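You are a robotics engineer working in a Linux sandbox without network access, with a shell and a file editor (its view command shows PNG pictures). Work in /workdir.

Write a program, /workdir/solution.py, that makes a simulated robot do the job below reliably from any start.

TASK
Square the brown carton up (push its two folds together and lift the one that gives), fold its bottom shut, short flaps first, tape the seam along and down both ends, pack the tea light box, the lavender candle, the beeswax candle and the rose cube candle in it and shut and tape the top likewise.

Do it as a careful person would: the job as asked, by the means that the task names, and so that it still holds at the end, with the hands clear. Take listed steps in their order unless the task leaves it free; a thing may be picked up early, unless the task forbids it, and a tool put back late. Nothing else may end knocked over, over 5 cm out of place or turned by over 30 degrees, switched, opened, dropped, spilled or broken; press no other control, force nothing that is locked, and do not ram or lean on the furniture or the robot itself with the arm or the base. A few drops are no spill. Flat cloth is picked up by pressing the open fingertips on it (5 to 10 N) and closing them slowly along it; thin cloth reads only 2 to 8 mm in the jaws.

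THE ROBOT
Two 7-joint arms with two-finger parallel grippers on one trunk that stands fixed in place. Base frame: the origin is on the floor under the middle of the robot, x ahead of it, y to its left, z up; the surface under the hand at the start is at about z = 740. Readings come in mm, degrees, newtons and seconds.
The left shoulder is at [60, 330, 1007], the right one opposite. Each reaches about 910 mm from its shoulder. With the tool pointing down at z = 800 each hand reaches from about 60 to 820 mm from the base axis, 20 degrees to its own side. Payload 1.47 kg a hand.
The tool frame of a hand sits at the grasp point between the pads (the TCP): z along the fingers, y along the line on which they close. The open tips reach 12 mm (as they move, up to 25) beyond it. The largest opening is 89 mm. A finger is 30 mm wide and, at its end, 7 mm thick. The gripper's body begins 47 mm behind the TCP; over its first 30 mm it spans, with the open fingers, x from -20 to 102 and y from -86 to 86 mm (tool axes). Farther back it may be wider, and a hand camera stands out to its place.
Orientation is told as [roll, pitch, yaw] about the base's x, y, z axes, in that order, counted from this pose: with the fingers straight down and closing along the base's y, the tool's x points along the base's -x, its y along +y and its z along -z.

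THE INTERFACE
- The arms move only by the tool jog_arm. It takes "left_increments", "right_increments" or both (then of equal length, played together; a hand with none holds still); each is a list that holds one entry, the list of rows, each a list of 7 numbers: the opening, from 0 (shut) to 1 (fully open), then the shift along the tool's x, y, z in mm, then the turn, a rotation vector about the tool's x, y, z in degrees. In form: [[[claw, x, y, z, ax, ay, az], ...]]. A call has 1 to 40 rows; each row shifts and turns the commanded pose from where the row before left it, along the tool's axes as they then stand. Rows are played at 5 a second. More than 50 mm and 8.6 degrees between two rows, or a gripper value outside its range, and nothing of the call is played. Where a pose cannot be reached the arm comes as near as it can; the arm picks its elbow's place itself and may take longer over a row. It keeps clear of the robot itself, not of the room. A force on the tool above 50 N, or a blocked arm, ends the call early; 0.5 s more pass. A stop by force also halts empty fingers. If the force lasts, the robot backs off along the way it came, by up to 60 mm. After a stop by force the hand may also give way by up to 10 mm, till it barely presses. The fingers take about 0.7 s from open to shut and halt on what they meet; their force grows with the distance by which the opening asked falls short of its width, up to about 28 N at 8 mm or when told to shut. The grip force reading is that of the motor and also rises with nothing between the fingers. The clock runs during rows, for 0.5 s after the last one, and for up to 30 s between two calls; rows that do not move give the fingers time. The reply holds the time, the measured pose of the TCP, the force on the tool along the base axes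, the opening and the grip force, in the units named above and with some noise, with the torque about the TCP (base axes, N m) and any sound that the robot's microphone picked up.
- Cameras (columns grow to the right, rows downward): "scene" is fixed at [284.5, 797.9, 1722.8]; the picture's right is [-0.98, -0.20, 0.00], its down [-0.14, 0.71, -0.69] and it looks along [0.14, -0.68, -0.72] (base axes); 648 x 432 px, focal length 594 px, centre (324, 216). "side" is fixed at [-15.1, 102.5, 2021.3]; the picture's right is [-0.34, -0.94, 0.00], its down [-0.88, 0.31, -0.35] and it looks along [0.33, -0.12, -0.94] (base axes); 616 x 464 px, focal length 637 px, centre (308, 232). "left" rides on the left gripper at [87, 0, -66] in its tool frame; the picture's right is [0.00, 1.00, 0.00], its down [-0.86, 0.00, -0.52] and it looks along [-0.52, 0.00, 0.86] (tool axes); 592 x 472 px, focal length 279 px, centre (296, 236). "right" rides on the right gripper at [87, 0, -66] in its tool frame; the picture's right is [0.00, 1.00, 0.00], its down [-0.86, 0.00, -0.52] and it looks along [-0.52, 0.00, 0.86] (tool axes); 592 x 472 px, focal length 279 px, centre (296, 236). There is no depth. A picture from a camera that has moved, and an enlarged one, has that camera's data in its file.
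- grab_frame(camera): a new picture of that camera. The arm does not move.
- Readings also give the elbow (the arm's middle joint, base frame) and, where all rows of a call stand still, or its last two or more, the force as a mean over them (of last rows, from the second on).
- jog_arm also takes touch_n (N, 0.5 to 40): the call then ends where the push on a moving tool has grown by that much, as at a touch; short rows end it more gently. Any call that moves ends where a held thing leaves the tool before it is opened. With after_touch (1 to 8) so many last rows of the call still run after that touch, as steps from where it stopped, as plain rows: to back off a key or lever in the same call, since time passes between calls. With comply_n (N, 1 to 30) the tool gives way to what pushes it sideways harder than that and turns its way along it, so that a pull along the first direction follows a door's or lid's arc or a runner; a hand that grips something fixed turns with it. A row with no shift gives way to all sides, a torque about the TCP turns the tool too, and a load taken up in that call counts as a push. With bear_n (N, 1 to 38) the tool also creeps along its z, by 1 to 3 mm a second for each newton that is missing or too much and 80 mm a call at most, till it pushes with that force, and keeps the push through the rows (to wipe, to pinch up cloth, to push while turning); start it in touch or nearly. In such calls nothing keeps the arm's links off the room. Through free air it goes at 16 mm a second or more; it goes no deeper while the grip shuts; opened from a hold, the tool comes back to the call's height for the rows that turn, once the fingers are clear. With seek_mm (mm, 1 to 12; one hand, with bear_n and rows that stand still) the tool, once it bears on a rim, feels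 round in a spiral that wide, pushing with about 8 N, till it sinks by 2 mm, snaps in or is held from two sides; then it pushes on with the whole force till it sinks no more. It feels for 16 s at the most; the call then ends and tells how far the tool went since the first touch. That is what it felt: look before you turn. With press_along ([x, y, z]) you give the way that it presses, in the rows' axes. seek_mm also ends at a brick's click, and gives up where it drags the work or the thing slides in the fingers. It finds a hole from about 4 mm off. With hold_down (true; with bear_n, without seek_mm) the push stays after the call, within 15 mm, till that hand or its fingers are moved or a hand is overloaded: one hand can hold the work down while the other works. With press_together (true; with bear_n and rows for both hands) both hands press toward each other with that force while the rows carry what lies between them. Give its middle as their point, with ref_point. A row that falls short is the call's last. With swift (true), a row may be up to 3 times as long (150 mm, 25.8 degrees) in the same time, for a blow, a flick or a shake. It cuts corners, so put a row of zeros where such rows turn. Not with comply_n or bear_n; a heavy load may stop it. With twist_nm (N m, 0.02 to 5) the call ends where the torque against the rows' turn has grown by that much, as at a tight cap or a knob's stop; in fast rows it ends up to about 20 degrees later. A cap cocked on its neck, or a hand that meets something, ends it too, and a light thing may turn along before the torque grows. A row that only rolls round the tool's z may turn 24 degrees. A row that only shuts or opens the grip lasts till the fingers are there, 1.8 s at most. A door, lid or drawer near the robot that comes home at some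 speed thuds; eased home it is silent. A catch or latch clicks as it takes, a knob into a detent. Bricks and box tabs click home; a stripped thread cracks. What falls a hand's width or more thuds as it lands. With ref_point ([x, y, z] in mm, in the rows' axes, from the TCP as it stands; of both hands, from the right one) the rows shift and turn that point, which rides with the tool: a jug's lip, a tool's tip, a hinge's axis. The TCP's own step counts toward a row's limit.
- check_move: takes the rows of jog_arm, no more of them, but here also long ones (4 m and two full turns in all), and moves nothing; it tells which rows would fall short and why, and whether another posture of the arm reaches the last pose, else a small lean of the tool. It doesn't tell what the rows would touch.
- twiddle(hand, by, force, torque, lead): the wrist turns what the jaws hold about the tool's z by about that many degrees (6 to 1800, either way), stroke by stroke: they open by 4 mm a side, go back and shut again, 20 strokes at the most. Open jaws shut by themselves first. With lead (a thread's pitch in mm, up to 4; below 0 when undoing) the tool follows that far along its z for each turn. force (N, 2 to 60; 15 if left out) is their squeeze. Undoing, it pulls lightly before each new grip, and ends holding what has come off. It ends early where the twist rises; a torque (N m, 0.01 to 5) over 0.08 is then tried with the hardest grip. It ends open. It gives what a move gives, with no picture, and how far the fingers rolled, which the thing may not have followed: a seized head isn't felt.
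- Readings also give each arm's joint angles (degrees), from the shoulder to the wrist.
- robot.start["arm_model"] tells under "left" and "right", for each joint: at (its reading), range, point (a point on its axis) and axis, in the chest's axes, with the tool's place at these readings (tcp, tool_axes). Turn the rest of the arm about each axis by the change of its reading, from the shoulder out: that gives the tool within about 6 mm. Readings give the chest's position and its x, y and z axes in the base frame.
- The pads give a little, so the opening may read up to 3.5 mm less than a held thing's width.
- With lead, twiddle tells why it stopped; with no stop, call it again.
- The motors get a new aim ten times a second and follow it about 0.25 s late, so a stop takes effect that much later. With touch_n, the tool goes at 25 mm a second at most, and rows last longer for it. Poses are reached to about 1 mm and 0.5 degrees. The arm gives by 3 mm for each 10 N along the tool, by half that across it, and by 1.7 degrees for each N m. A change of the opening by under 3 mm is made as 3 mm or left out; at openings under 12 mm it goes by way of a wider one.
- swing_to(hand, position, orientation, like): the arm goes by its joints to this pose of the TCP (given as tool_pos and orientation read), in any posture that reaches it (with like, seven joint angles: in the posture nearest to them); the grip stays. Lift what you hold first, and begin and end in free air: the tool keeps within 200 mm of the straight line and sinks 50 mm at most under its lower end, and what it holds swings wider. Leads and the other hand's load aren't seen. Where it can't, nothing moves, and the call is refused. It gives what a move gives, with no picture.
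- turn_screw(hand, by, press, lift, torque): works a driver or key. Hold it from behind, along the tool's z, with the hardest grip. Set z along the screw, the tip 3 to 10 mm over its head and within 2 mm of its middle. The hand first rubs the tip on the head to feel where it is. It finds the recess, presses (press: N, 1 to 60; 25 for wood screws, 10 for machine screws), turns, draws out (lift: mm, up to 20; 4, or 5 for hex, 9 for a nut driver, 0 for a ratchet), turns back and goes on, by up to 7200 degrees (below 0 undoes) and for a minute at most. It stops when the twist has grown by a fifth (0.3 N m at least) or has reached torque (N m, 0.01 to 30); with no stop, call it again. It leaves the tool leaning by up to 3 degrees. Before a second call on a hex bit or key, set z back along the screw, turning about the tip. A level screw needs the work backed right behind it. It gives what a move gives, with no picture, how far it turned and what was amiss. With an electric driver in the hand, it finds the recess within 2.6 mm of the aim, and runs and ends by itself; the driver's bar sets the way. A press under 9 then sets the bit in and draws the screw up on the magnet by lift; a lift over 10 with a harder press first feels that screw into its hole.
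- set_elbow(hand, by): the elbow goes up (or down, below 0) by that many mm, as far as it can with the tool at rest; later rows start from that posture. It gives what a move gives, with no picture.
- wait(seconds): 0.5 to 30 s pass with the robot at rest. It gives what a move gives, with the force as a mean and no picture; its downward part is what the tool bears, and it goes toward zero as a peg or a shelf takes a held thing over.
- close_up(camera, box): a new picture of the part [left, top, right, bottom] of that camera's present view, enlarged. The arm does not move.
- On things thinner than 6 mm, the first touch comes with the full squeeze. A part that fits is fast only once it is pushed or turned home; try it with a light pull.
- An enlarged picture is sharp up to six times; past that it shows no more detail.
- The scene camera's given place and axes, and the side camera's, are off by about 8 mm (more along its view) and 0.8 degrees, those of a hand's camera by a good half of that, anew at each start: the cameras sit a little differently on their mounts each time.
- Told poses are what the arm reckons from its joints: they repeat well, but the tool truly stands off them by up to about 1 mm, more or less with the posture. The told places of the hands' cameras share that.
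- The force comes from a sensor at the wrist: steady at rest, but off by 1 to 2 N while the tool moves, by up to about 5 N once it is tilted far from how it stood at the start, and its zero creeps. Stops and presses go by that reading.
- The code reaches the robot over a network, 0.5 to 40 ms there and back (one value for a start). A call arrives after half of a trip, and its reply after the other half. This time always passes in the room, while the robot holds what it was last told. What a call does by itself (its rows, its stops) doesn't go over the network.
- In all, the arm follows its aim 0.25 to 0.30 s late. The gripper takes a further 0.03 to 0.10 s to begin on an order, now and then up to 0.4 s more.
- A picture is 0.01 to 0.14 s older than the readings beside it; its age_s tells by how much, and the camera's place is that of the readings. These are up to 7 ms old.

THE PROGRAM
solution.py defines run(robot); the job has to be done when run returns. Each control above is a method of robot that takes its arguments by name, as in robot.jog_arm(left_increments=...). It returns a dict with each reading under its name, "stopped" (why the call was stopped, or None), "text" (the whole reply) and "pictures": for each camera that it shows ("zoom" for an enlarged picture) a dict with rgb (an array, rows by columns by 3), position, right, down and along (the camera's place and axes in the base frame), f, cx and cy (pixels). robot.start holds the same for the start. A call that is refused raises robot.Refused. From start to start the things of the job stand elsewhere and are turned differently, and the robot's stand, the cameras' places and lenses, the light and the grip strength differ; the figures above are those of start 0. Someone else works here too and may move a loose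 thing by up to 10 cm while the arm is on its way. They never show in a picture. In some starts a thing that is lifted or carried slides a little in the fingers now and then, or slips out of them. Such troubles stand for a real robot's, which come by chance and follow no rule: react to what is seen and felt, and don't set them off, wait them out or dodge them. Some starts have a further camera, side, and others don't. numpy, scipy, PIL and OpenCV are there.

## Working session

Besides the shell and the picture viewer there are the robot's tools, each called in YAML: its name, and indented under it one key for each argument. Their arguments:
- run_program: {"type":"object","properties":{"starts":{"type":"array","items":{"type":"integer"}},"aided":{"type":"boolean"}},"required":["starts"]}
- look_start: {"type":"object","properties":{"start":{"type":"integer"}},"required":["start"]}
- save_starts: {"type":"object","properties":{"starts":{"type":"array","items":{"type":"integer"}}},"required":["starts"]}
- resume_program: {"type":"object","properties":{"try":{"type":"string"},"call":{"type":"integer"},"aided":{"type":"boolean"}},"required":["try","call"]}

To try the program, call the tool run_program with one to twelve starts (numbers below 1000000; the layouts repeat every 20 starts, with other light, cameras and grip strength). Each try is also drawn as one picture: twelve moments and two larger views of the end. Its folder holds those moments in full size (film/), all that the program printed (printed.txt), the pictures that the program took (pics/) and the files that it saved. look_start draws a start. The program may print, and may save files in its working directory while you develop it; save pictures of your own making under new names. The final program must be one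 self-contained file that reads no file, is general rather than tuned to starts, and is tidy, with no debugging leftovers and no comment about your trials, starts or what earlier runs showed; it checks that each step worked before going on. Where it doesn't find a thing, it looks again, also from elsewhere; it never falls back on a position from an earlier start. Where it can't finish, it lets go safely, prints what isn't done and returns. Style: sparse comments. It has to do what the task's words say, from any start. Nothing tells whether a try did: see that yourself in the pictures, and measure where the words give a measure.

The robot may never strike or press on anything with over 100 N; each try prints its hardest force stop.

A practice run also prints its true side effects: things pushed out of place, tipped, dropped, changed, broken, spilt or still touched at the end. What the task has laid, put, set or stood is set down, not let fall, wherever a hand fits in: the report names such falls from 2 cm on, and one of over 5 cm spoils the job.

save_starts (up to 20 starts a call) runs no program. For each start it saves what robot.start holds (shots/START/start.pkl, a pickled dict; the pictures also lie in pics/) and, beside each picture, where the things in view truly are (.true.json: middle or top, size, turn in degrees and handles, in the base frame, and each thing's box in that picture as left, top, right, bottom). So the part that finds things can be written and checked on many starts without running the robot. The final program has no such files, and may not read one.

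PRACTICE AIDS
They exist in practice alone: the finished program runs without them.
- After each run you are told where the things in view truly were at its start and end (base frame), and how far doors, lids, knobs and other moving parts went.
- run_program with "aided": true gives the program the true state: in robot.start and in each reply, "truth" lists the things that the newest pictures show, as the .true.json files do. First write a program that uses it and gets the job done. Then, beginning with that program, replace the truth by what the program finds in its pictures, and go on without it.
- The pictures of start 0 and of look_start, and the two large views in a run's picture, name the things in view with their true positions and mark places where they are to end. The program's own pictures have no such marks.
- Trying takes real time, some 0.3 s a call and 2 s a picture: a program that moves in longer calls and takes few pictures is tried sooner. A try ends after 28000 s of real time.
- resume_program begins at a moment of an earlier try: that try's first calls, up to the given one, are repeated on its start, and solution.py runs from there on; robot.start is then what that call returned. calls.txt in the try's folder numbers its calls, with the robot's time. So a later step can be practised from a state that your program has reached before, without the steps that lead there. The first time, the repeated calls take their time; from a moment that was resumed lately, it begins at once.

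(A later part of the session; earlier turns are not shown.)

```bash
cd /workdir && cat src/30_job.py && cat src/80_dev.py
```

```text
# ---------------------------------------------------------------- the job

class Job:
    def __init__(self, body, eyes):
        self.body, self.eyes = body, eyes
        self.things = eyes.things

    def floor(self, p, R):
        """Lowest safe height of a travelling TCP."""
        balls, radii = hand_balls(SPAN)[:, :3] @ R.T, hand_balls(SPAN)[:, 3] + 13
        carton = self.things["carton"]
        heights = carton.size[2] - 8 * np.maximum(carton.gap(p + balls) - radii - 10, 0)
        return TABLE + np.max(np.maximum(heights, 60) + radii + 15 - balls[:, 2])

    def laden(self, p, R):
        return self.floor(p, R) + 25

    def move(self, *paths, **options):
        stopped = self.body.play(*paths, **options)
        if stopped:
            raise Trouble(stopped)

    def push(self, *paths):
        stopped = self.body.push(*paths)
        if stopped:
            raise Trouble(stopped)

    def travel(self, hand, p, R, opening=None):
        return self.body.path(hand).over(p, R, opening, self.floor)

    def both(self, *stages, speed=60.0):
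        """Move both hands in step through stages, each a function of the hand."""
        paths = [self.body.path(hand) for hand in HANDS]
        for stage in stages:
            goals = [stage(hand) for hand in HANDS]
            rows = max(path.count(*goal[:2], speed) for path, goal in zip(paths, goals))
            for path, goal in zip(paths, goals):
                path.to(*goal, speed=speed, rows=rows)
        self.push(*[path.rest(2) for path in paths])

    def tour(self, hand, *poses):
        """A path from home through these poses and back."""
        path = self.travel(hand, *poses[0])
        for pose in poses[1:]:
            path.to(*pose)
        return path.over(*HOME[hand], floor=self.floor)

    def gather(self, *stages):
        """Ready both arms for these stages and bring them to the first one."""
        self.park(*HANDS)
        for hand in HANDS:
            self.body.limber(self.tour(hand, *[stage(hand) for stage in stages]))
        self.push(*[self.travel(hand, *stages[0](hand)).rest(2) for hand in HANDS])
        self.body.tare(*HANDS)

    def park(self, *hands):
        away = [hand for hand in hands if np.linalg.norm(self.body.aim[hand][0] - HOME[hand][0]) > 5]
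        if away:
            self.push(*[self.travel(hand, *HOME[hand]).rest(1) for hand in away])

    def feel_table(self, hand):
        """Lower the fingertips onto the table; returns the height that it reads for them."""
        body = self.body
        start = body.aim[hand][0]
        if not body.play(body.path(hand).by(-Z * 14, speed=5), touch_n=2.0):
            raise Trouble("the table is not felt")
        p, R = body.pose(hand)
        low = p[2] - against(np.zeros(3), Z, R, body.opening(hand))[0][2]
        self.push(body.path(hand).to(start, speed=30).rest(1))
        body.tare(hand)
        return low

    # ------------------------------------------------------------ squaring

    def square(self, key=0.0):
        body, flat = self.body, self.things["carton"]
        u = flat.u
        fold = flat.p - u * (LONG + SHORT)

        def slide(angle):
            return u * np.interp(angle, [30, 80], [0, 65])

        def stop(angle):
            tilt = np.clip(angle - 48, 5, 50)
            R = leaning(flat.v, -u, tilt)
            point = fold + slide(angle) - u * CARD * sin(angle) + Z * (1.2 + 14 * sin(tilt))
            return point - 7 * (u * cos(tilt) + Z * sin(tilt)) - R[:, 2] * tip(0), R, 0.0

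        def lifter(angle):
            R = leaning(u, u, 6)
            hinge = fold + slide(angle) + u * 2 * LONG + Z * (CARD + 0.6)
            return hinge + 2 * SHORT * (u * cos(angle) + Z * sin(angle)) - R @ vec(-15, 0, tip(60)), R, 60.0

        marks = {"left": stop, "right": lifter}

        def beside(gap, rise):
            def stage(hand):
                p, R, opening = marks[hand](2)
                return p - u * SIDE[hand] * gap + Z * rise[hand], R, opening
            return stage

        self.gather(beside(7, {"left": 70, "right": 70}), *[lambda hand, a=a: marks[hand](a) for a in (2, 50, 97)])
        self.both(beside(7, {"left": 5, "right": 1}))
        body.tare(*HANDS)
        rise = {hand: self.feel_table(hand) - TABLE for hand in HANDS}
        rise["right"] += key
        self.both(beside(7, rise), beside(-4, rise), speed=15)
        note(body, f"folds {rise}")

        def lag(hand, angle):
            return body.pose(hand)[0] - marks[hand](angle)[0]

        if abs((lag("right", 2) - lag("left", 2)) @ u) > 5:
            raise Trouble("the folds are not felt")
        fold = fold + u * (lag("left", 2) @ u)

        def swing(start, end, force, hands=HANDS):
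            """Lead the lifted fold round its hinge, keeping a thrust along the rising wall."""
            along = u * cos(start) + Z * sin(start)
            extra = (force - body.force("right") @ along) * np.interp(start, [20, 80], [0.55, 0.35])
            extra = {"left": u * extra * cos(start), "right": -along * extra}
            paths = [body.path(hand) for hand in hands]
            for path in paths:
                ahead = path.p - marks[path.hand](start)[0]
                ahead = turn(flat.v, start - end) @ ahead if path.hand == "right" else ahead * max(cos(end), 0.2) / max(cos(start), 0.2), ahead
                for f in np.linspace(0.2, 1, 5):
                    p, R, _ = marks[path.hand](start + f * (end - start))
                    path.row(p + f * (ahead[0] + extra[path.hand]) + (1 - f) * ahead[1], R)
            self.push(*[path.rest(2) for path in paths])
            note(body, f"sq {end:.0f} Fr={body.force('right') @ (u * cos(end) + Z * sin(end)):.1f} du={(lag('right', end) - lag('left', end)) @ u:.1f} dz={lag('right', end)[2]:.1f}")

        for step in ((2, 2, 22), (2, 8, 22), (8, 14, 18), (14, 22, 13), (22, 30, 10)):
            swing(*step)
        for angle in range(30, 70, 10):
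            swing(angle, angle + 10, 10)
        for step in ((70, 80, 12), (80, 90, 12), (90, 97, 12), (97, 97, 12)):
            swing(*step)
        self.push(body.path("left").by(-u * 12, speed=10).by(-u * 110 + Z * 90))
        note(body, "left away")
        for step in ((97, 104, 9), (104, 111, 7), (111, 118, 5), (118, 125, 4), (125, 133, 4)):
            swing(*step, ["right"])
        last = 133
        body.wait(10)
        path = body.path("right")
        ahead = path.p - lifter(last)[0]
        for back in range(1, 44, 1):
            path.row(lifter(last - back)[0] + ahead + Z * back / 10)
        self.push(path.by(Z * 50))
        note(body, "squared")
        self.things["carton"] = Thing("lying", fold + slide(90) + u * (LONG - 15), flat.yaw)

    # ------------------------------------------------------------ handling the box with both hands

    def handle(self, goal, heights, pitches):
        """Take the box between its end walls, turn it about its length and set it down at the goal."""
        body, box = self.body, self.things["carton"]
        opening = 60.0

        def hold(f, height, gap):
            u = level(box.yaw + f * (goal.yaw - box.yaw))
            middle = box.p + f * (goal.p - box.p) + Z * height
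            pitch = turn(u, pitches[0] + f * (pitches[1] - pitches[0]))

            def stage(hand):
                out, tilt = -u * SIDE[hand], 22
                point = middle + out * (LONG + CARD + gap) - pitch @ Z * 15 * sin(tilt)
                return against(point, out, pitch @ leaning(out, out, tilt), opening)
            return stage

        top = 150.0 if pitches[0] != pitches[1] else heights[0] + 70
        steps = int(max(abs(pitches[1] - pitches[0]) / 5, abs(goal.yaw - box.yaw) / 4, 2))

        def carry(gap):
            return [hold(f, top, gap) for f in np.linspace(0, 1, steps + 1)] + [hold(1, heights[1] + 12, gap)]

        self.gather(hold(0, heights[0] + 20, 30), hold(0, heights[0], 0), *carry(0), hold(1, heights[1] + 20, 30))
        self.both(hold(0, heights[0], 18), speed=100)
        gap = -1.5
        for _ in range(4):
            self.both(hold(0, heights[0], gap), speed=25)
            squeeze = (body.force("right") - body.force("left")) @ box.u / 2
            note(body, f"squeeze {gap:.1f} {squeeze:.1f}")
            if squeeze > 5:
                break
            gap -= min(2.5, 0.45 * (7 - squeeze))
        else:
            raise Trouble("the carton is not felt between the hands")
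        self.both(*carry(gap), speed=80)
        note(body, "turned")
        self.both(hold(1, heights[1] - 0.5, gap), speed=20)
        note(body, "down")
        self.both(hold(1, heights[1], 3), speed=10)
        self.both(hold(1, heights[1], 18), hold(1, heights[1] + 20, 30))
        self.things["carton"] = goal
        note(body, "free")

    # ------------------------------------------------------------ flaps

    def fold_short(self, rim):
        box = self.things["carton"]

        def press(angle, gap=0.0):
            def stage(hand):
                out = -box.u * SIDE[hand]
                normal = out * cos(angle) + Z * sin(angle)
                lever = np.interp(angle, [0, 30, 68, 100], [50, 42, 38, 44])
                point = box.p + out * LONG + Z * (rim - 4) + lever * (Z * cos(angle) - out * sin(angle))
                return against(point + normal * (CARD + gap), normal, leaning(out, out, 22), 0.0)
            return stage

        self.gather(press(0, 28), press(135))
        self.both(*[press(a) for a in (0, 5, 10, 15)], speed=25)
        note(self.body, "short 15")
        self.both(*[press(a) for a in range(20, 156, 5)])
        note(self.body, "short 155")
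        self.body.wait(12)
        self.both(*[press(a) for a in range(150, 60, -6)], press(60, 30))
        note(self.body, "short free")

    def at_long_flaps(self, rim, across, above, facing):
        """Stage with a fingertip's corner on either side of the box, placed from the flap's hinge."""
        box = self.things["carton"]

        def stage(hand):
            out, aside = box.v * SIDE[hand], -box.u * SIDE[hand]
            R = leaning(aside, unit(2.5 * aside + out), 43)
            corner = vec(15, 7 * facing * np.sign(out @ R[:, 1]), tip(0))
            return box.p + out * (SHORT + across) + Z * (rim + above) - R @ corner, R, 0.0
        return stage

    def spread_long(self, rim):
        def press(angle, gap=0.0):
            lever = np.interp(angle, [0, 60], [52, 46])
            return self.at_long_flaps(rim, lever * sin(angle) - gap * cos(angle), lever * cos(angle) + gap * sin(angle), 1)

        above = self.at_long_flaps(rim, -22, 85, 1)
        self.gather(above, press(0, 22), press(128))
        self.both(press(0, 22))
        self.both(*[press(a) for a in (0, 5, 10, 15)], speed=25)
        note(self.body, "spread 15")
        self.both(*[press(a) for a in range(20, 81, 6)])
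        note(self.body, "spread 80")
        self.both(*[press(a) for a in range(86, 129, 6)])
        note(self.body, "spread 128")
        self.body.wait(8)
        self.both(*[press(a) for a in range(120, 30, -10)], press(35, 30))
        note(self.body, "spread free")
        self.things["carton"].size[1] = 250

    def fold_long(self, rim, start=0):
        def press(angle, gap=0.0):
            if angle < 0:
                return self.at_long_flaps(rim, CARD + gap - FLAP * sin(angle), FLAP * cos(angle) - 18, -1)
            lever, off = np.interp(angle, [0, 70], [47, 43]), CARD + gap
            return self.at_long_flaps(rim, off * cos(angle) - lever * sin(angle), lever * cos(angle) + off * sin(angle), -1)

        self.gather(press(start, 25), press(85))
        self.both(*[press(a) for a in range(start, 16, 5)], speed=25)
        note(self.body, "long 15")
        self.both(*[press(a) for a in range(20, 51, 5)])
        note(self.body, "long 50")
        self.both(*[press(a) for a in range(55, 86, 5)])
        note(self.body, "long 85")
        self.body.wait(8)
        self.both(*[press(a) for a in range(80, 10, -10)], press(20, 30))
        note(self.body, "long free")
        self.things["carton"].size[1:] = 137, rim + 52

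    def bear(self, hand, direction, force, give):
        """Creep along a direction until the hand presses with that force."""
        body = self.body
        for _ in range(6):
            missing = force + body.force(hand) @ direction
            if abs(missing) < 0.12 * force:
                return
            self.push(body.path(hand).by(direction * np.clip(missing * give, -5, 5), speed=12).rest(2))
        raise Trouble("the carton does not bear the hand")

    def beside_seam(self, height):
        box = self.things["carton"]
        R = tool_axes(box.u * 0.58 - box.v * 0.5 - Z * 0.64, box.u)
        corner = vec(*(np.sign(-R[2, :2]) * (15, 7)), tip(0))
        return box.at(-70, 58, height) - R @ corner, R, 0.0

    def hold_shut(self, rim):
        body, box = self.body, self.things["carton"]
        R = leaning(box.u, -box.u, 30)

        def press(angle, gap=0.0):
            opening = min(SPAN, 2 * (SHORT - 48 * sin(angle) + CARD * cos(angle)))
            return against(box.p - box.u * 50 + Z * (rim + 48 * cos(angle) + CARD * sin(angle) + gap), Z, R, opening)

        self.park("left")
        body.limber(self.tour("left", press(30, 30), press(90), self.beside_seam(rim)))
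        self.push(self.travel("left", *press(30, 30)).rest(2))
        body.tare("left")
        path = body.path("left")
        for angle in range(30, 91, 4):
            path.to(*press(angle), speed=50)
        self.push(path.by(-Z * 3).rest(2))
        self.bear("left", -Z, 22, 0.35)
        note(body, "held")

    # ------------------------------------------------------------ taping

    def gun_pose(self, top, along, rise, lean):
        """Pose of the right hand that puts the roller at a place on the seam's plane."""
        box = self.things["carton"]
        nose = box.u * sin(lean) - Z * cos(lean)
        axes = np.column_stack([nose, np.cross(-box.v, nose), -box.v])
        at, R = self.gun_grip
        return box.at(-along, 0, top + rise) + axes @ (at - ROLLER), axes @ R, 0.0

    def gun_room(self, postures):
        """How near the carried gun comes to the carton, the table and the robot in these postures."""
        p, R, joints, _ = self.body.chain["right"].forward(postures)
        balls = p[:, None] + (GUN_BALLS[:, :3] - GUN_GRIP[0]) @ GUN_GRIP[1] @ R.transpose(0, 2, 1)
        arm = np.concatenate([np.linspace(joints[:, i], joints[:, k], 6, axis=1) for i, k in ((1, 3), (3, 5))], 1)
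        box = self.things["carton"]
        gaps = [np.linalg.norm(balls[:, :, None] - arm[:, None], axis=3).min(2) - 65,
                np.maximum(balls[..., 0] - 170, balls[..., 2] - 1100),
                np.maximum(box.gap(balls), balls[..., 2] - TABLE - box.size[2]),
                balls[..., 2] - TABLE - np.interp(balls[..., 0], [640, 780], [70, 270])]
        return np.min(gaps - GUN_BALLS[:, 3])

    def fetch_gun(self, top):
        """Take the gun up and turn it nose down beside the box; returns the way that it came."""
        body, gun, chain = self.body, self.things["gun"], self.body.chain["right"]
        axes = turn(Z, gun.yaw)
        self.gun_grip = GUN_GRIP
        p, R = gun.p + axes @ (GUN_GRIP[0] + GUN_ORIGIN), axes @ GUN_GRIP[1]
        way = [p + Z * 70, vec(np.clip(p[0], 540, 620), min(p[1], -420), TABLE + 370)]
        self.park(*HANDS)
        body.limber(self.tour("right", (p + Z * 80, R), (p, R), *[(q, R) for q in way]))
        self.push(self.travel("right", p + Z * 80, R, 50).to(p, speed=60).rest(2))
        body.tare("right")
        self.move(body.path("right").rest(5, 0))
        note(body, f"gripped {body.opening('right')}")
        self.move(body.path("right").by(Z * 20, speed=25).to(way[0], speed=80).to(way[1], speed=120).rest(2))
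        aloft = body.joints("right")

        path = Path("right", *self.gun_pose(top, *TAPING[0]))
        starts = chain.postures(path.p, path.R)
        for mark in TAPING:
            path.to(*self.gun_pose(top, *mark))
        play = chain.rehearse(starts.copy(), path.rows)
        room = np.array([self.gun_room(np.linspace(aloft, q, 20)) for q in starts])
        best = np.argmax(np.minimum(play, room + 10) - np.abs(starts - aloft).max(1) / 20)
        note(body, f"glide {aloft} {starts[best]} {play[best]:.0f} {room[best]:.0f} of {play.max():.0f}", False)
        if min(play[best], room[best]) < 0:
            raise Trouble("the gun cannot be brought to the carton")
        body.glide("right", starts[best])
        note(body, f"upright {body.opening('right')}")
        return aloft, [(q, R) for q in [p] + way]

    def roll(self, top, *marks, speed=35.0):
        path = self.body.path("right")
        for mark in marks:
            path.to(*self.gun_pose(top, *mark), speed=speed)
        self.move(path.rest(2))
        tell(self, top, marks[-1])

    def lay(self, top, toward, force, *marks):
        """Roll through marks on one face of the box, pressing with that force; returns the last one as reached."""
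        direction = -self.things["carton"].u * toward[0] + Z * toward[1]
        offset = np.zeros(3)
        for mark in marks:
            give = 1.25 if toward[0] else np.interp(mark[2], [0, 52], [0.38, 0.6])
            for _ in range(8):
                self.roll(top, mark + offset, speed=30)
                missing = force + self.body.force("right") @ direction
                if abs(missing) < 0.15 * force:
                    break
                offset[:2] += vec(*toward) * np.clip(missing * give, -5, 5)
            else:
                raise Trouble("the roller does not meet the carton")
        return marks[-1] + offset

    def return_gun(self, aloft, way):
        body = self.body
        body.glide("right", aloft)
        p, R = way[0]
        path = body.path("right").to(*way[2]).to(*way[1], speed=120).to(p + Z * 22, speed=80).to(p + Z, speed=15)
        self.move(path.rest(2))
        note(body, "gun down")
        self.push(body.path("right").rest(2, 28).rest(3, 50).by(-R[:, 2] * 30, speed=40).by(Z * 60).rest(1))

    def tape(self, rim):
        body, box, top = self.body, self.things["carton"], rim + CARD / 2
        way = self.fetch_gun(top)
        T=turn(Y,-3.9); self.gun_grip=(T@(GUN_GRIP[0]-vec(2.5,0,3.7)),T@GUN_GRIP[1]); print(gun_true(body)); snap(body,'right','hub')
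        self.hold_shut(rim)
        self.roll(top, (-132, -TAIL, -10), speed=90)
        body.tare("right")
        wall = self.lay(top, (1, 0), 6, (-108, -TAIL, -10), (-108, -28, -10), (-108, -10, -10))[0]
        self.roll(top, (wall - 2, 0, -10), (wall - 2, 12, -10), (wall, 17, -10), (wall + 10, 17, -10), speed=20)
        rise = self.lay(top, (0, -1), 8, (wall + 14, 10, -10), (-35, 10, 0))[1]

        self.push(body.path("left").by(Z * 15, speed=20).by(Z * 15).to(*self.beside_seam(top + 25)).by(-Z * 15).rest(2))
        body.tare("left")
        self.push(body.path("left").by(-Z * 13, speed=20).rest(2))
        self.bear("left", -Z, 22, 0.45)

        rise = self.lay(top, (0, -1), 8, (-35, rise, 0), (0, rise, 10), (40, rise, 20))[1]
        self.roll(top, (40, rise + 8, 20), *[(40, rise + 8, lean) for lean in range(24, 53, 4)], speed=70)
        body.tare("right")
        rise = self.lay(top, (0, -1), 7, (40, rise, 52), (65, rise, 52), (90, rise, 52))[1]
        self.roll(top, (103, rise, 52), (107, rise - 4, 52), (107, -10, 52), speed=20)
        wall = self.lay(top, (-1, 0), 6, (102, -12, 52), (102, -30, 52), (102, -TAIL, 52))[0]
        for lean in range(43, 30, -3):
            self.roll(top, (wall, -TAIL, lean))
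            if "snap" in body.last.get("heard", ""):
                break
        else:
            raise Trouble("the tape is not cut")
        self.roll(top, (122, -TAIL, 45))
        self.roll(top, (122, 15, 45), (100, 28, 45), speed=70)
        self.push(body.path("left").by(Z * 12, speed=15).by(Z * 15 + box.v * 10))
        self.roll(top, (40, 28, 45), (40, 28, 20), (-35, 50, 0), TAPING[0], speed=140)
        box.size[2] = top
        self.park("left")
        self.return_gun(*way)

    # ------------------------------------------------------------ packing

    def room(self, p, R, opening, but):
        """How near the hand comes to the things on the table."""
        balls = hand_balls(opening)
        return min((thing.distance(p + balls[:, :3] @ R.T) - balls[:, 3]).min()
                   for name, thing in self.things.items() if name != but)

    def holding(self, good, yaw, tilt):
        R = leaning(level(yaw), -level(yaw), tilt)
        return good.at(0, 0, good.size[2] - 10) - R[:, 2] * (tip(good.size[1]) - 8), R

    def pack(self, name):
        body, box, good = self.body, self.things["carton"], self.things[name]
        along, across, roll = SLOTS[name]
        tilt, width = 10 + across / 3, good.size[1]
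        slot = Thing(name, box.at(along, across), box.yaw + 90)
        edge, rolled = slot.p + box.u * np.sign(roll) * width / 2, turn(box.v, roll)
        p, R = self.holding(slot, slot.yaw, tilt)
        put, R = edge + rolled @ (p - edge) + Z * CARD * (2 if roll else 1), rolled @ R
        entry = put + box.u * np.sign(roll) * 10
        high = vec(*entry[:2], TABLE + 245)
        grasps = [self.holding(good, good.yaw + spin, tilt) for spin in range(0, 360, {"tea": 180, "rose": 90}.get(name, 30))]
        rooms = [min(self.room(*grasp, width + 18, name), 15) for grasp in grasps]
        grasps = [grasp for grasp, room in zip(grasps, rooms) if room > max(rooms) - 5]
        hand = "left"
        self.park(*HANDS)
        tours = [self.travel(hand, p + Z * 70, axes).to(p).by(Z * 80).over(high, R, floor=self.laden).to(put).to(high)
                 .over(*HOME[hand], floor=self.floor) for p, axes in grasps]
        p, axes = grasps[body.limber(*tours)]
        self.push(self.travel(hand, p + Z * 70, axes, width + 18).to(p + Z * 25).to(p, speed=50).rest(2))
        self.move(body.path(hand).rest(4, width - 4))
        note(body, f"gripped {name} {body.opening(hand)} {body.last[hand + '_gripper_force']}")
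        self.move(body.path(hand).by(Z * 15, speed=40).by(Z * 65, speed=120).over(high, R, floor=self.laden, speed=160).rest(1))
        body.tare(hand)
        self.move(body.path(hand).to(entry + Z * 60, speed=100).to(entry + Z * 10, speed=50).to(put + Z * 6, speed=30).rest(2))
        note(body, f"in {name} {body.opening(hand)}")
        print(body.play(body.path(hand).by(-Z * 11, speed=7), touch_n=1.5), body.pose(hand)[0] - put)
        self.push(body.path(hand).rest(4, width + 9).by(-R[:, 2] * 25, speed=30).rest(1))
        note(body, f"put {name}")
        self.push(body.path(hand).by(Z * 140, speed=110))


# ---------------------------------------------------------------- DEV
import pickle,builtins
def print(*a,**k):
    with open('log.txt','a') as f: builtins.print(*a,file=f,**k)
from PIL import Image
np.set_printoptions(precision=1, suppress=True, linewidth=220)
_n=[0]
def save(rep,name):
    _n[0]+=1
    for c,p in rep['pictures'].items():
        Image.fromarray(p['rgb']).save(f'd{_n[0]:02d}_{name}.png')
    pickle.dump(rep,open(f'd{_n[0]:02d}_{name}.pkl','wb'))
def _proj(p,P):
    d=np.asarray(P,float)-p['position']; z=d@p['along']
    return np.array([p['cx']+p['f']*(d@p['right'])/z,p['cy']+p['f']*(d@p['down'])/z]),z
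_cams={}
def zoom(b,cam,P,size,name):
    if cam in HANDS or cam not in _cams: _cams[cam]=b.robot.grab_frame(camera=cam)['pictures'][cam]
    p=_cams[cam]
    (u,v),z=_proj(p,P); H,W=p['rgb'].shape[:2]; w=min(W,size*p['f']/z); h=w*H/W
    u=np.clip(u,w/2,W-w/2); v=np.clip(v,h/2,H-h/2)
    r=b.robot.close_up(camera=cam,box=[int(u-w/2),int(v-h/2),int(u+w/2),int(v+h/2)]); save(r,name+'_'+cam); return r
def snap(b,cam,name):
    r=b.robot.grab_frame(camera=cam); save(r,name+'_'+cam); return r
def tr(b,rep=None):
    return {t['name']:t for t in (rep or b.last).get('truth',[])}
def state(b,rep=None):
    t=tr(b,rep); s=''
    if 'brown carton' in t:
        c=t['brown carton']; s+=f"C{[int(v) for v in c['centre']]} y{c['yaw']:.0f} t{c['tilt']} "
    for n,v in sorted(t.items()):
        if n.startswith('brown carton ') and 'now' in v:
            w=n.split()[2:]
            if abs(v['now'])>2.5 and abs(v['now']-90)>1.5: s+=w[0][0].upper()+w[1][0]+f"={v['now']:.0f} "
    return s
def log(b,tag,hands=HANDS):
    s=f"{b.last['time']:6.1f} {tag}: "
    for h in hands: s+=f"{h[0]} {b.pose(h)[0]} F{b.force(h)} o{b.opening(h):.1f} | "
    print(s+state(b))
_rec=[]
_play=Body.play
def _logged(self,*paths,**k):
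    q0={p.hand:self.joints(p.hand) for p in paths}
    s=_play(self,*paths,**k)
    if s and 'as was asked' not in s and 'left the tool' not in s: print('   STOP',s[:110])
    if not s or s=='fell short':
        for p in paths: _rec.append((p.hand,q0[p.hand],list(p.rows),self.joints(p.hand),self.pose(p.hand),self.force(p.hand)))
    return s
Body.play=_logged
def end(b):
    pickle.dump(_rec,open('rec.pkl','wb')); b.wait(); log(b,'END')
def note(b,tag,full=True):
    if not full: return print('      '+tag)
    s=f"{b.last['time']:5.0f} {tag}: "
    for h in HANDS:
        c=b.chain[h]; q=b.joints(h); m=np.minimum(q-c.low,c.high-q)
        s+=f"{h[0]}F{b.force(h)} J{m.argmin()+1}:{m.min():.0f} "
    print(s+state(b))
class TrueEyes:
    def __init__(s,b):
        s.b=b; s.things={}; s.update()
    def update(s):
        T=tr(s.b)
        for n,k in (('tea','tea light box'),('lavender','lavender candle'),('beeswax','beeswax candle'),('rose','rose cube candle')):
            if k in T: s.things[n]=Thing(n,T[k]['centre'],T[k]['yaw'])
        if 'red tape gun' in T:
            g=T['red tape gun']; s.things['gun']=Thing('gun',g['centre'],g['yaw'])
        if 'brown carton' in T:
            c=T['brown carton']; t=Thing('lying',c['centre'],wrap(c['yaw']+80,180)-80)
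            walls=[v['now'] for n,v in T.items() if n.endswith(' wall')]
            if c['centre'][2]<745 and (any(abs(w-90)>80 for w in walls) if walls else s.things['carton'].kind=='flat'): t=Thing('flat',t.at(65,0),t.yaw)
            elif c['centre'][2]>760:
                t=Thing('standing',t.at(0,66.75*np.sign(cos(c['yaw']-t.yaw))*(1 if c['centre'][2]>820 else -1)),t.yaw)
            s.things['carton']=t
def run(robot):
    b=Body(robot,MODEL); j=Job(b,TrueEyes(b))
    try:
        test(b,j)
    except Exception as e:
        import traceback; print('TROUBLE',repr(e),[(f.name,f.lineno) for f in traceback.extract_tb(e.__traceback__)])
    end(b)
def gun_true(b):
    g=tr(b).get('red tape gun')
    if not g: return 'unseen'
    p,R=b.pose('right'); G=R@GUN_GRIP[1].T
    return f"{G.T@(vec(*g['centre'])-p)+GUN_GRIP[0]} {[G.T@(vec(*h)-p)+GUN_GRIP[0] for h in g.get('handles',[])]}"
def tell(j,top,m):
    b=j.body; box=j.things['carton']
    p,R=b.pose('right'); P=box.local(p+R@j.gun_grip[1].T@(ROLLER-j.gun_grip[0])); F=b.force('right')
    note(b,f"{np.array(m)} at {-P[0]:.1f} {P[2]-top:.1f} v{P[1]:.1f} F {-F@box.u:.1f} {F[2]:.1f} o{b.opening('right')} {b.last.get('heard','')}",False)
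def goods(b,j):
    T=tr(b); box=j.things['carton']
    print({k.split()[0]:(box.local(vec(*t['centre'])).round().tolist(),round(wrap(t['yaw']-box.yaw,90)),t['tilt']) for k,t in T.items() if 'candle' in k and 'leaf' not in k or 'tea' in k})
```

```bash
cd /workdir && cat src/25_eyes.py; cat p.sh
```

```text
# ---------------------------------------------------------------- seeing

# Redness, yellowness and lightness from log RGB. Light thrown back by the wood leaves the first unchanged.
TONES = np.array([(1, -1.35, 0.35), (0, 1, -1), (0.3, 0.5, 0.2)], np.float32).T
# Ranges of redness and yellowness, counted from the table's.
COLOURS = {"wood": (-0.04, 0.036, -0.14, 0.3), "carton": (0.038, 0.2, -0.36, 1.2), "roll": (0.05, 1.5, -0.75, 1.5),
           "gun": (0.12, 1.4, -0.55, 1.5), "hub": (0.55, 1.5, -0.75, 0.1), "tea": (-1.2, -0.2, -0.6, 0.3),
           "rose": (0.3, 0.72, -0.85, -0.25), "lavender": (0.25, 0.9, -1.6, -0.85), "beeswax": (-0.3, 0.0, 0.27, 1.3)}
CELL = 5.0
GRID = np.stack(np.meshgrid(np.arange(100, 1050, CELL), np.arange(-750, 550, CELL), TABLE, indexing="ij"), -1)[:, :, 0]


def blur(image, sigma):
    return cv2.GaussianBlur(image.astype(np.float32), (0, 0), sigma)


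class View:
    """A picture from a hand's camera."""

    def __init__(self, hand, picture, balls):
        self.hand, self.f = hand, picture["f"]
        self.centre = vec(picture["cx"], picture["cy"]) - 0.5
        self.told = np.array(picture["position"]), np.column_stack([picture[k] for k in ("right", "down", "along")])
        self.tone = np.log(blur(picture["rgb"], 0.8) + 4) @ TONES
        self.correct(np.zeros(6), np.zeros(2))
        rows, columns = self.tone.shape[:2]
        rays = self.rays(np.stack(np.meshgrid(np.arange(2, columns, 4), np.arange(2, rows, 4)), -1))
        offsets, radii = balls[0] - self.eye, balls[1] + 6
        far = np.linalg.norm(offsets, axis=1) > radii + 12
        hidden = (rays @ offsets[far].T > np.sqrt((offsets[far] ** 2).sum(1) - radii[far] ** 2)).any(2)
        self.clear = cv2.resize(1 - hidden.astype(np.float32), (columns, rows))
        gx, gy = (cv2.Sobel(self.tone * np.float32([4, 1.5, 1]), -1, *d, scale=1 / 8) for d in ((1, 0), (0, 1)))
        xx, xy, yy = ((a * b).sum(2) for a, b in ((gx, gx), (gx, gy), (gy, gy)))
        self.edges = np.dstack([xx - yy, 2 * xy]) * (self.clear / (xx + yy + 0.06 ** 2) ** 0.8)[..., None]

    def correct(self, mount, wood):
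        p, axes = self.told
        self.eye, self.axes, self.wood = p + axes @ mount[:3], axes @ from_rotvec(mount[3:]), wood

    def rays(self, pixels):
        rays = (pixels - self.centre) / self.f @ self.axes.T[:2] + self.axes[:, 2]
        return rays / np.linalg.norm(rays, axis=-1, keepdims=True)

    def project(self, points):
        local = (points - self.eye) @ self.axes
        return self.centre + self.f * local[..., :2] / np.maximum(local[..., 2:], 1)

    def sample(self, image, points):
        return cv2.remap(image, self.project(points).astype(np.float32), None, cv2.INTER_LINEAR)

    def mask(self, colour):
        red, yellow = np.moveaxis(blur(self.tone[..., :2], 1.0) - self.wood, 2, 0)
        a, b, c, d = COLOURS[colour]
        return (a < red) & (red < b) & (c < yellow) & (yellow < d)

    def shows(self, colour):
        """+1 where the picture has this colour, -1 where it has another, 0 where a hand is in the way."""
        return np.where(self.mask(colour), self.clear, -self.clear)


def camera_mount(views):
    """How a camera truly sits on its hand, from the features that its pictures share."""
    plane = np.stack(np.meshgrid(np.arange(150, 850, 1.0), np.arange(-600, 350, 1.0), TABLE + 5), -1)[:, :, 0]
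    finder, features, pairs = cv2.SIFT_create(1500, contrastThreshold=0.01), [], []
    for view in views:
        light = view.sample(view.tone[..., 2].copy(), plane)
        valid = cv2.erode((view.sample(view.clear, plane) > 0.99).astype(np.uint8), np.ones((15, 15)))
        keys, codes = finder.detectAndCompute(np.clip(128 + 150 * (light - blur(light, 12)), 0, 255).astype(np.uint8), valid)
        if len(keys) > 10:
            features.append((view, plane[0, 0] + np.array([(*key.pt, 0) for key in keys]), codes))
    for (a, places_a, codes_a), (b, places_b, codes_b) in itertools.combinations(features, 2):
        unlike = cdist(codes_a, codes_b) + 1e3 * (cdist(places_a, places_b) > 45)
        best, two = unlike.argmin(1), np.partition(unlike, 1, axis=1)
        good = (two[:, 0] < 0.7 * two[:, 1]) & (two[:, 0] < 250)
        pairs.append((a, a.project(places_a[good]), b, b.project(places_b[best[good]])))

    def misses(mount):
        gaps = [mount / np.repeat([9, 0.9], 3)]
        for view in views:
            view.correct(mount, view.wood)
        for a, pixels_a, b, pixels_b in pairs:
            across = np.cross(a.rays(pixels_a), b.rays(pixels_b))
            gaps.append(across @ (a.eye - b.eye) / np.linalg.norm(across, axis=1))
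        return np.concatenate(gaps)

    mount = np.zeros(6)
    for scale in (4, 0.7):
        mount = least_squares(misses, mount, loss="cauchy", f_scale=scale, x_scale=np.repeat([5, 1], 3)).x
    note(f"mount {mount} {(np.abs(misses(mount)) < 1).sum()}")
    return mount


def patch_clues(thing, views):
    """Per view: points in and around the thing's outline, their weights and the picture to weigh."""
    solids, clues = thing.solids(), []
    inner, outer = (np.vstack([solid.scatter(count // len(solids), margin) for solid in solids])
                    for count, margin in ((160, 0), (500, 16)))
    for view in views:
        eye = thing.local(view.eye)
        beside = outer[~np.any([solid.blocks(eye, eye + 3 * (outer - eye)) for solid in solids], 0)]
        weights = np.r_[np.full(len(inner), 0.5 / len(inner)), np.full(len(beside), -0.5 / max(len(beside), 1))]
        clues.append((view, np.vstack([inner, beside]), weights, blur(view.shows(thing.name), 2)))
    return clues


def edge_clues(thing, views, sigma, only=slice(None)):
    """Per view: points on the thing's visible edges, their directions and the picture's edges."""
    solids, points, ways, clues = thing.solids(), [], [], []
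    for a, b in (edge for solid in solids[only] for edge in solid.edges):
        count = int(np.linalg.norm(b - a) / 6)
        points += [a + (b - a) * (k + 0.5) / count for k in range(count)]
        ways += [unit(b - a)] * count
    points, ways = np.array(points), np.array(ways)
    for view in views:
        eye = thing.local(view.eye)
        seen = ~np.any([solid.blocks(eye, points) for solid in solids], 0)
        here, ahead = (view.project(thing.p + q[seen] @ thing.axes.T) for q in (points, points + ways))
        dx, dy = (ahead - here).T
        weights = np.c_[dy * dy - dx * dx, -2 * dx * dy] / (dx * dx + dy * dy + 1e-3)[:, None]
        if seen.any():
            clues.append((view, points[seen], weights, blur(view.edges, sigma)))
    return clues


def search(thing, clues, reach, step, sweep, angle):
    """Move the thing to where the clues agree best; returns how well they do."""
    shifts = np.arange(-reach, reach + step / 2, step)
    shifts = np.stack(np.meshgrid(shifts, shifts, 0), -1).reshape(-1, 1, 3) + thing.p
    yaws = thing.yaw + (np.arange(-sweep, sweep + angle / 2, angle) if thing.period else np.zeros(1))
    scores = np.zeros((len(yaws), len(shifts)))
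    for view, points, weights, image in clues:
        for k, yaw in enumerate(yaws):
            scores[k] += view.sample(image, shifts + points @ turn(Z, yaw).T).reshape(len(shifts), -1) @ weights.ravel()
    k, i = np.unravel_index(scores.argmax(), scores.shape)
    thing.place(shifts[i, 0], yaws[k])
    return scores.max()


def likeness(thing, views):
    """From 0 to 1: how far the thing's colour fills its outline and ends there."""
    hits, seen = np.zeros((2, 2))
    for view, points, weights, image in patch_clues(thing, views):
        points = (thing.p + points @ thing.axes.T)[None]
        sides = np.array([weights > 0, weights < 0]) * weights
        hits += sides @ view.sample(image, points)[0]
        seen += np.abs(sides) @ view.sample(view.clear, points)[0]
    return np.mean(hits / np.maximum(seen, 0.35))


def fit(thing, views, reach, sweep):
    """Fit the thing's pose to the pictures, first by colour, then by edges; returns its likeness."""
    if reach > 20:
        search(thing, patch_clues(thing, views), reach, 8, min(sweep, thing.period / 2), 6)
    search(thing, patch_clues(thing, views), 12, 3, 6, 2)
    search(thing, edge_clues(thing, views, 1.5), 6, 1.5, 8 if thing.name in GOODS else 3, 1)
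    search(thing, edge_clues(thing, views, 0.6), 1.6, 0.4, 1, 0.25)
    return likeness(thing, views)


def plan_view(views, colour, height):
    """For each cell of the table: how many views show this colour there, and how many show the cell."""
    cells = GRID + Z * height
    seen = sum(view.sample(view.clear, cells) for view in views)
    return (sum(view.sample(view.shows(colour), cells) for view in views) + seen) / 2, seen


def discover(thing, views):
    """Search the whole table for a thing; returns its likeness at the best place."""
    core = max(thing.bulk(), key=lambda solid: solid.half.prod())
    votes, seen = plan_view(views, "hub" if thing.name == "gun" else thing.name, core.middle[2] + 0.8 * core.half[2])
    heat = blur(votes / (seen + 0.5), 0.6 * core.half[:2].min() / CELL)
    peaks = np.argwhere((heat == ndimage.maximum_filter(heat, 15)) & (heat > max(0.15, 0.5 * heat.max())))
    found = [(0.0, thing.p, thing.yaw)]
    for peak in sorted(map(tuple, peaks), key=lambda peak: -heat[peak])[:4]:
        near = best_views(views, GRID[peak])
        starts = [thing.but(p=GRID[peak] - turn(Z, yaw) @ core.middle, yaw=yaw)
                  for yaw in np.arange(-165, -164 + thing.period, 30)]
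        best = max(starts, key=lambda start: search(start, patch_clues(start, near), 24, 8, 12, 6))
        found.append((fit(best, near, 24, 12), best.p, best.yaw))
    score, p, yaw = max(found, key=lambda entry: entry[0])
    thing.place(p, yaw)
    return score


def best_views(views, p):
    around = p + np.array([[level(a) * r for a in range(0, 360, 45) for r in (15, 50)]])
    return sorted(views, key=lambda view: -view.sample(view.clear, around).mean() ** 2 / np.linalg.norm(view.eye - p))[:4]


def wood_tone(views):
    """The commonest warm tone in these pictures."""
    tones = np.vstack([view.tone[::3, ::3, :2][view.clear[::3, ::3] > 0.9] for view in views])
    counts, reds, yellows = np.histogram2d(*tones.T, bins=(60, 40), range=((-0.3, 0.3), (0.25, 1.05)))
    counts = blur(counts, 1.2)
    peaks = np.argwhere((counts == ndimage.maximum_filter(counts, 7)) & (counts > 0.2 * counts.max()))
    i, k = peaks[peaks[:, 1].argmax()]
    return np.median(tones[(np.abs(tones - (reds[i], yellows[k])) < (0.04, 0.1)).all(1)], 0)


def agreement(thing, clues):
    """How strong the pictures' edges are, on average, along the thing's."""
    total = sum((view.sample(image, (thing.p + points @ thing.axes.T)[None])[0] * weights).sum()
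                for view, points, weights, image in clues)
    return total / (10 + sum(len(clue[1]) for clue in clues))


def measure_shear(box, views):
    tries = [box.but(shear=shear) for shear in box.shear + np.arange(-24, 25, 3.0) if shear > 0]
    best = max(tries, key=lambda other: search(other, edge_clues(other, views, 1.5), 10, 2, 1, 1))
    box.place(best.p, best.yaw).shear = best.shear


def measure_flaps(box, views, which, low, high):
    """Find the angles of these upper flaps; returns them."""
    end = box.upper_end()
    for k in which:
        panel = k + (4 if end == "bottom" else 8)
        angles = getattr(box, end)
        tries = [box.but(**{end: (*angles[:k], angle, *angles[k + 1:])}) for angle in range(low, high, 2)]
        best = max(tries, key=lambda other: agreement(other, edge_clues(other, views, 1.0, slice(panel, panel + 1))))
        setattr(box, end, getattr(best, end))
    return [getattr(box, end)[k] for k in which]


def bare_seam(box, views):
    """How many millimetres of the upper seam and of its two ends show no tape."""
    top, across = box.rim() + CARD / 2, (-42, -13, 13, 42)
    places = [(u, top) for u in range(-90, 91, 6)] + [(u, top - d) for u in (-LONG - CARD, LONG + CARD) for d in range(10, 41, 6)]
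    points = np.array([[box.at(u, v, z) for v in across] for u, z in places])
    contrast = np.zeros(len(points))
    for view in views:
        tones = view.sample(view.tone, points)[..., 1]
        eye, middles = box.local(view.eye), box.local(points[:, 1])
        seen = ~np.any([solid.blocks(eye, middles) for solid in box.solids()], 0) & (view.sample(view.clear, points).min(1) > 0.5)
        contrast = np.maximum(contrast, seen * (tones[:, 1:3].min(1) - tones[:, ::3].mean(1)))
    note(f"seam {(contrast * 100).astype(int)}")
    return 6 * int((contrast < 0.12).sum())


def gun_grip(view, p, R):
    """The hand's pose in the axes of the gun that it holds, from the rims of the hub and of the roll."""
    rays, radii = [], []
    for colour, radius in (("hub", 36.3), ("roll", 54.0)):
        mask = cv2.morphologyEx(view.mask(colour).astype(np.uint8), cv2.MORPH_OPEN, np.ones((5, 5)))
        rims = cv2.findContours(mask, cv2.RETR_EXTERNAL, cv2.CHAIN_APPROX_NONE)[0]
        if not rims or max(map(cv2.contourArea, rims)) < 0.2 * view.f ** 2:
            raise Trouble("the tape gun is not seen in the hand")
        rim = max(rims, key=cv2.contourArea)[::4, 0]
        rays += list(view.rays(rim[rim.min(1) > 3]))
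        radii += [radius] * (len(rays) - len(radii))
    eye, rays, radii = (view.eye - p) @ R, np.array(rays) @ R, np.array(radii)

    def grip(x):
        return GUN_GRIP[0] + x[:3], turn(Y, x[3]) @ GUN_GRIP[1]

    def misses(x, widest):
        at, axes = grip(x)
        start, ways = at + axes @ eye - HUB - Z * 24, rays @ axes.T
        hits = start - ways * start[2] / np.minimum(ways[:, 2:], -0.05)
        return np.r_[(np.linalg.norm(hits, axis=1) - radii)[radii < widest], x / (60, 6, 20, 12)]

    x = np.zeros(4)
    for loss, widest in (("soft_l1", 40), ("cauchy", 60)):
        x = least_squares(misses, x, loss=loss, f_scale=0.7, args=(widest,)).x
    note(f"gun grip {x} {np.median(np.abs(misses(x, 60))):.2f}")
    return grip(x)


class Table:
    """Distances, for each cell, to the table's edge, to other people's things and to the tall ones among them."""

    def __init__(self, views, things):
        votes, seen = plan_view(views, "wood", 0)
        free = ndimage.binary_opening((votes > 0.9) & (votes > 0.3 * seen), np.ones((3, 3)))
        free |= np.min([thing.gap(GRID) for thing in things], 0) < 20
        labels = ndimage.label(free)[0]
        cells = np.argwhere(labels == np.bincount(labels[free]).argmax())[:, ::-1].astype(np.int32)
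        top = cv2.fillConvexPoly(np.zeros(free.shape, np.uint8), cv2.convexHull(cells), 1) > 0
        clutter = ndimage.binary_opening(top & ~free & (seen > 0.9), np.ones((4, 4)))
        tall = np.maximum.accumulate(ndimage.binary_opening(clutter, np.ones((15, 15))) & (GRID[..., 0] > 500), 0)
        self.maps = {"edge": self.distances(~top), "clutter": self.distances(clutter), "tall": self.distances(tall)}

    @staticmethod
    def distances(mask):
        mask[-1] = True
        return CELL * (ndimage.distance_transform_edt(~mask) - ndimage.distance_transform_edt(mask))

    def gap(self, kind, points):
        cells = np.clip(np.rint((points - GRID[0, 0])[..., :2] / CELL).astype(int), 0, np.array(GRID.shape[:2]) - 1)
        return self.maps[kind][cells[..., 0], cells[..., 1]]

    def height(self, points, radii):
        """How high balls may meet other people's things; a tall one is a board that leans back."""
        return np.clip(2.2 * (radii - self.gap("tall", points)), 60, 275)


class Eyes:
    def __init__(self, body):
        self.body = body
        self.mount = {hand: np.zeros(6) for hand in HANDS}
        self.wood = {hand: np.zeros(2) for hand in HANDS}

    def view(self, hand, reply=None):
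        body = self.body
        picture = (reply or body.robot.grab_frame(camera=hand))["pictures"][hand]
        balls = zip(*[hand_balls(*body.pose(h), body.opening(h)) for h in HANDS])
        view = View(hand, picture, [np.concatenate(part) for part in balls])
        view.correct(self.mount[hand], self.wood[hand])
        return view

    def calibrate(self, views):
        for hand in HANDS:
            own = [view for view in views if view.hand == hand]
            self.mount[hand], self.wood[hand] = camera_mount(own), wood_tone(own)
            for view in own:
                view.correct(self.mount[hand], self.wood[hand])
for R in $(ls -d /workdir/runs/*|tail -${2:-1}); do echo $R; cat $R/log.txt | sed 's/  */ /g;s/\[ /[/g' | cut -c1-200 | tail -${1:-200}; done
```

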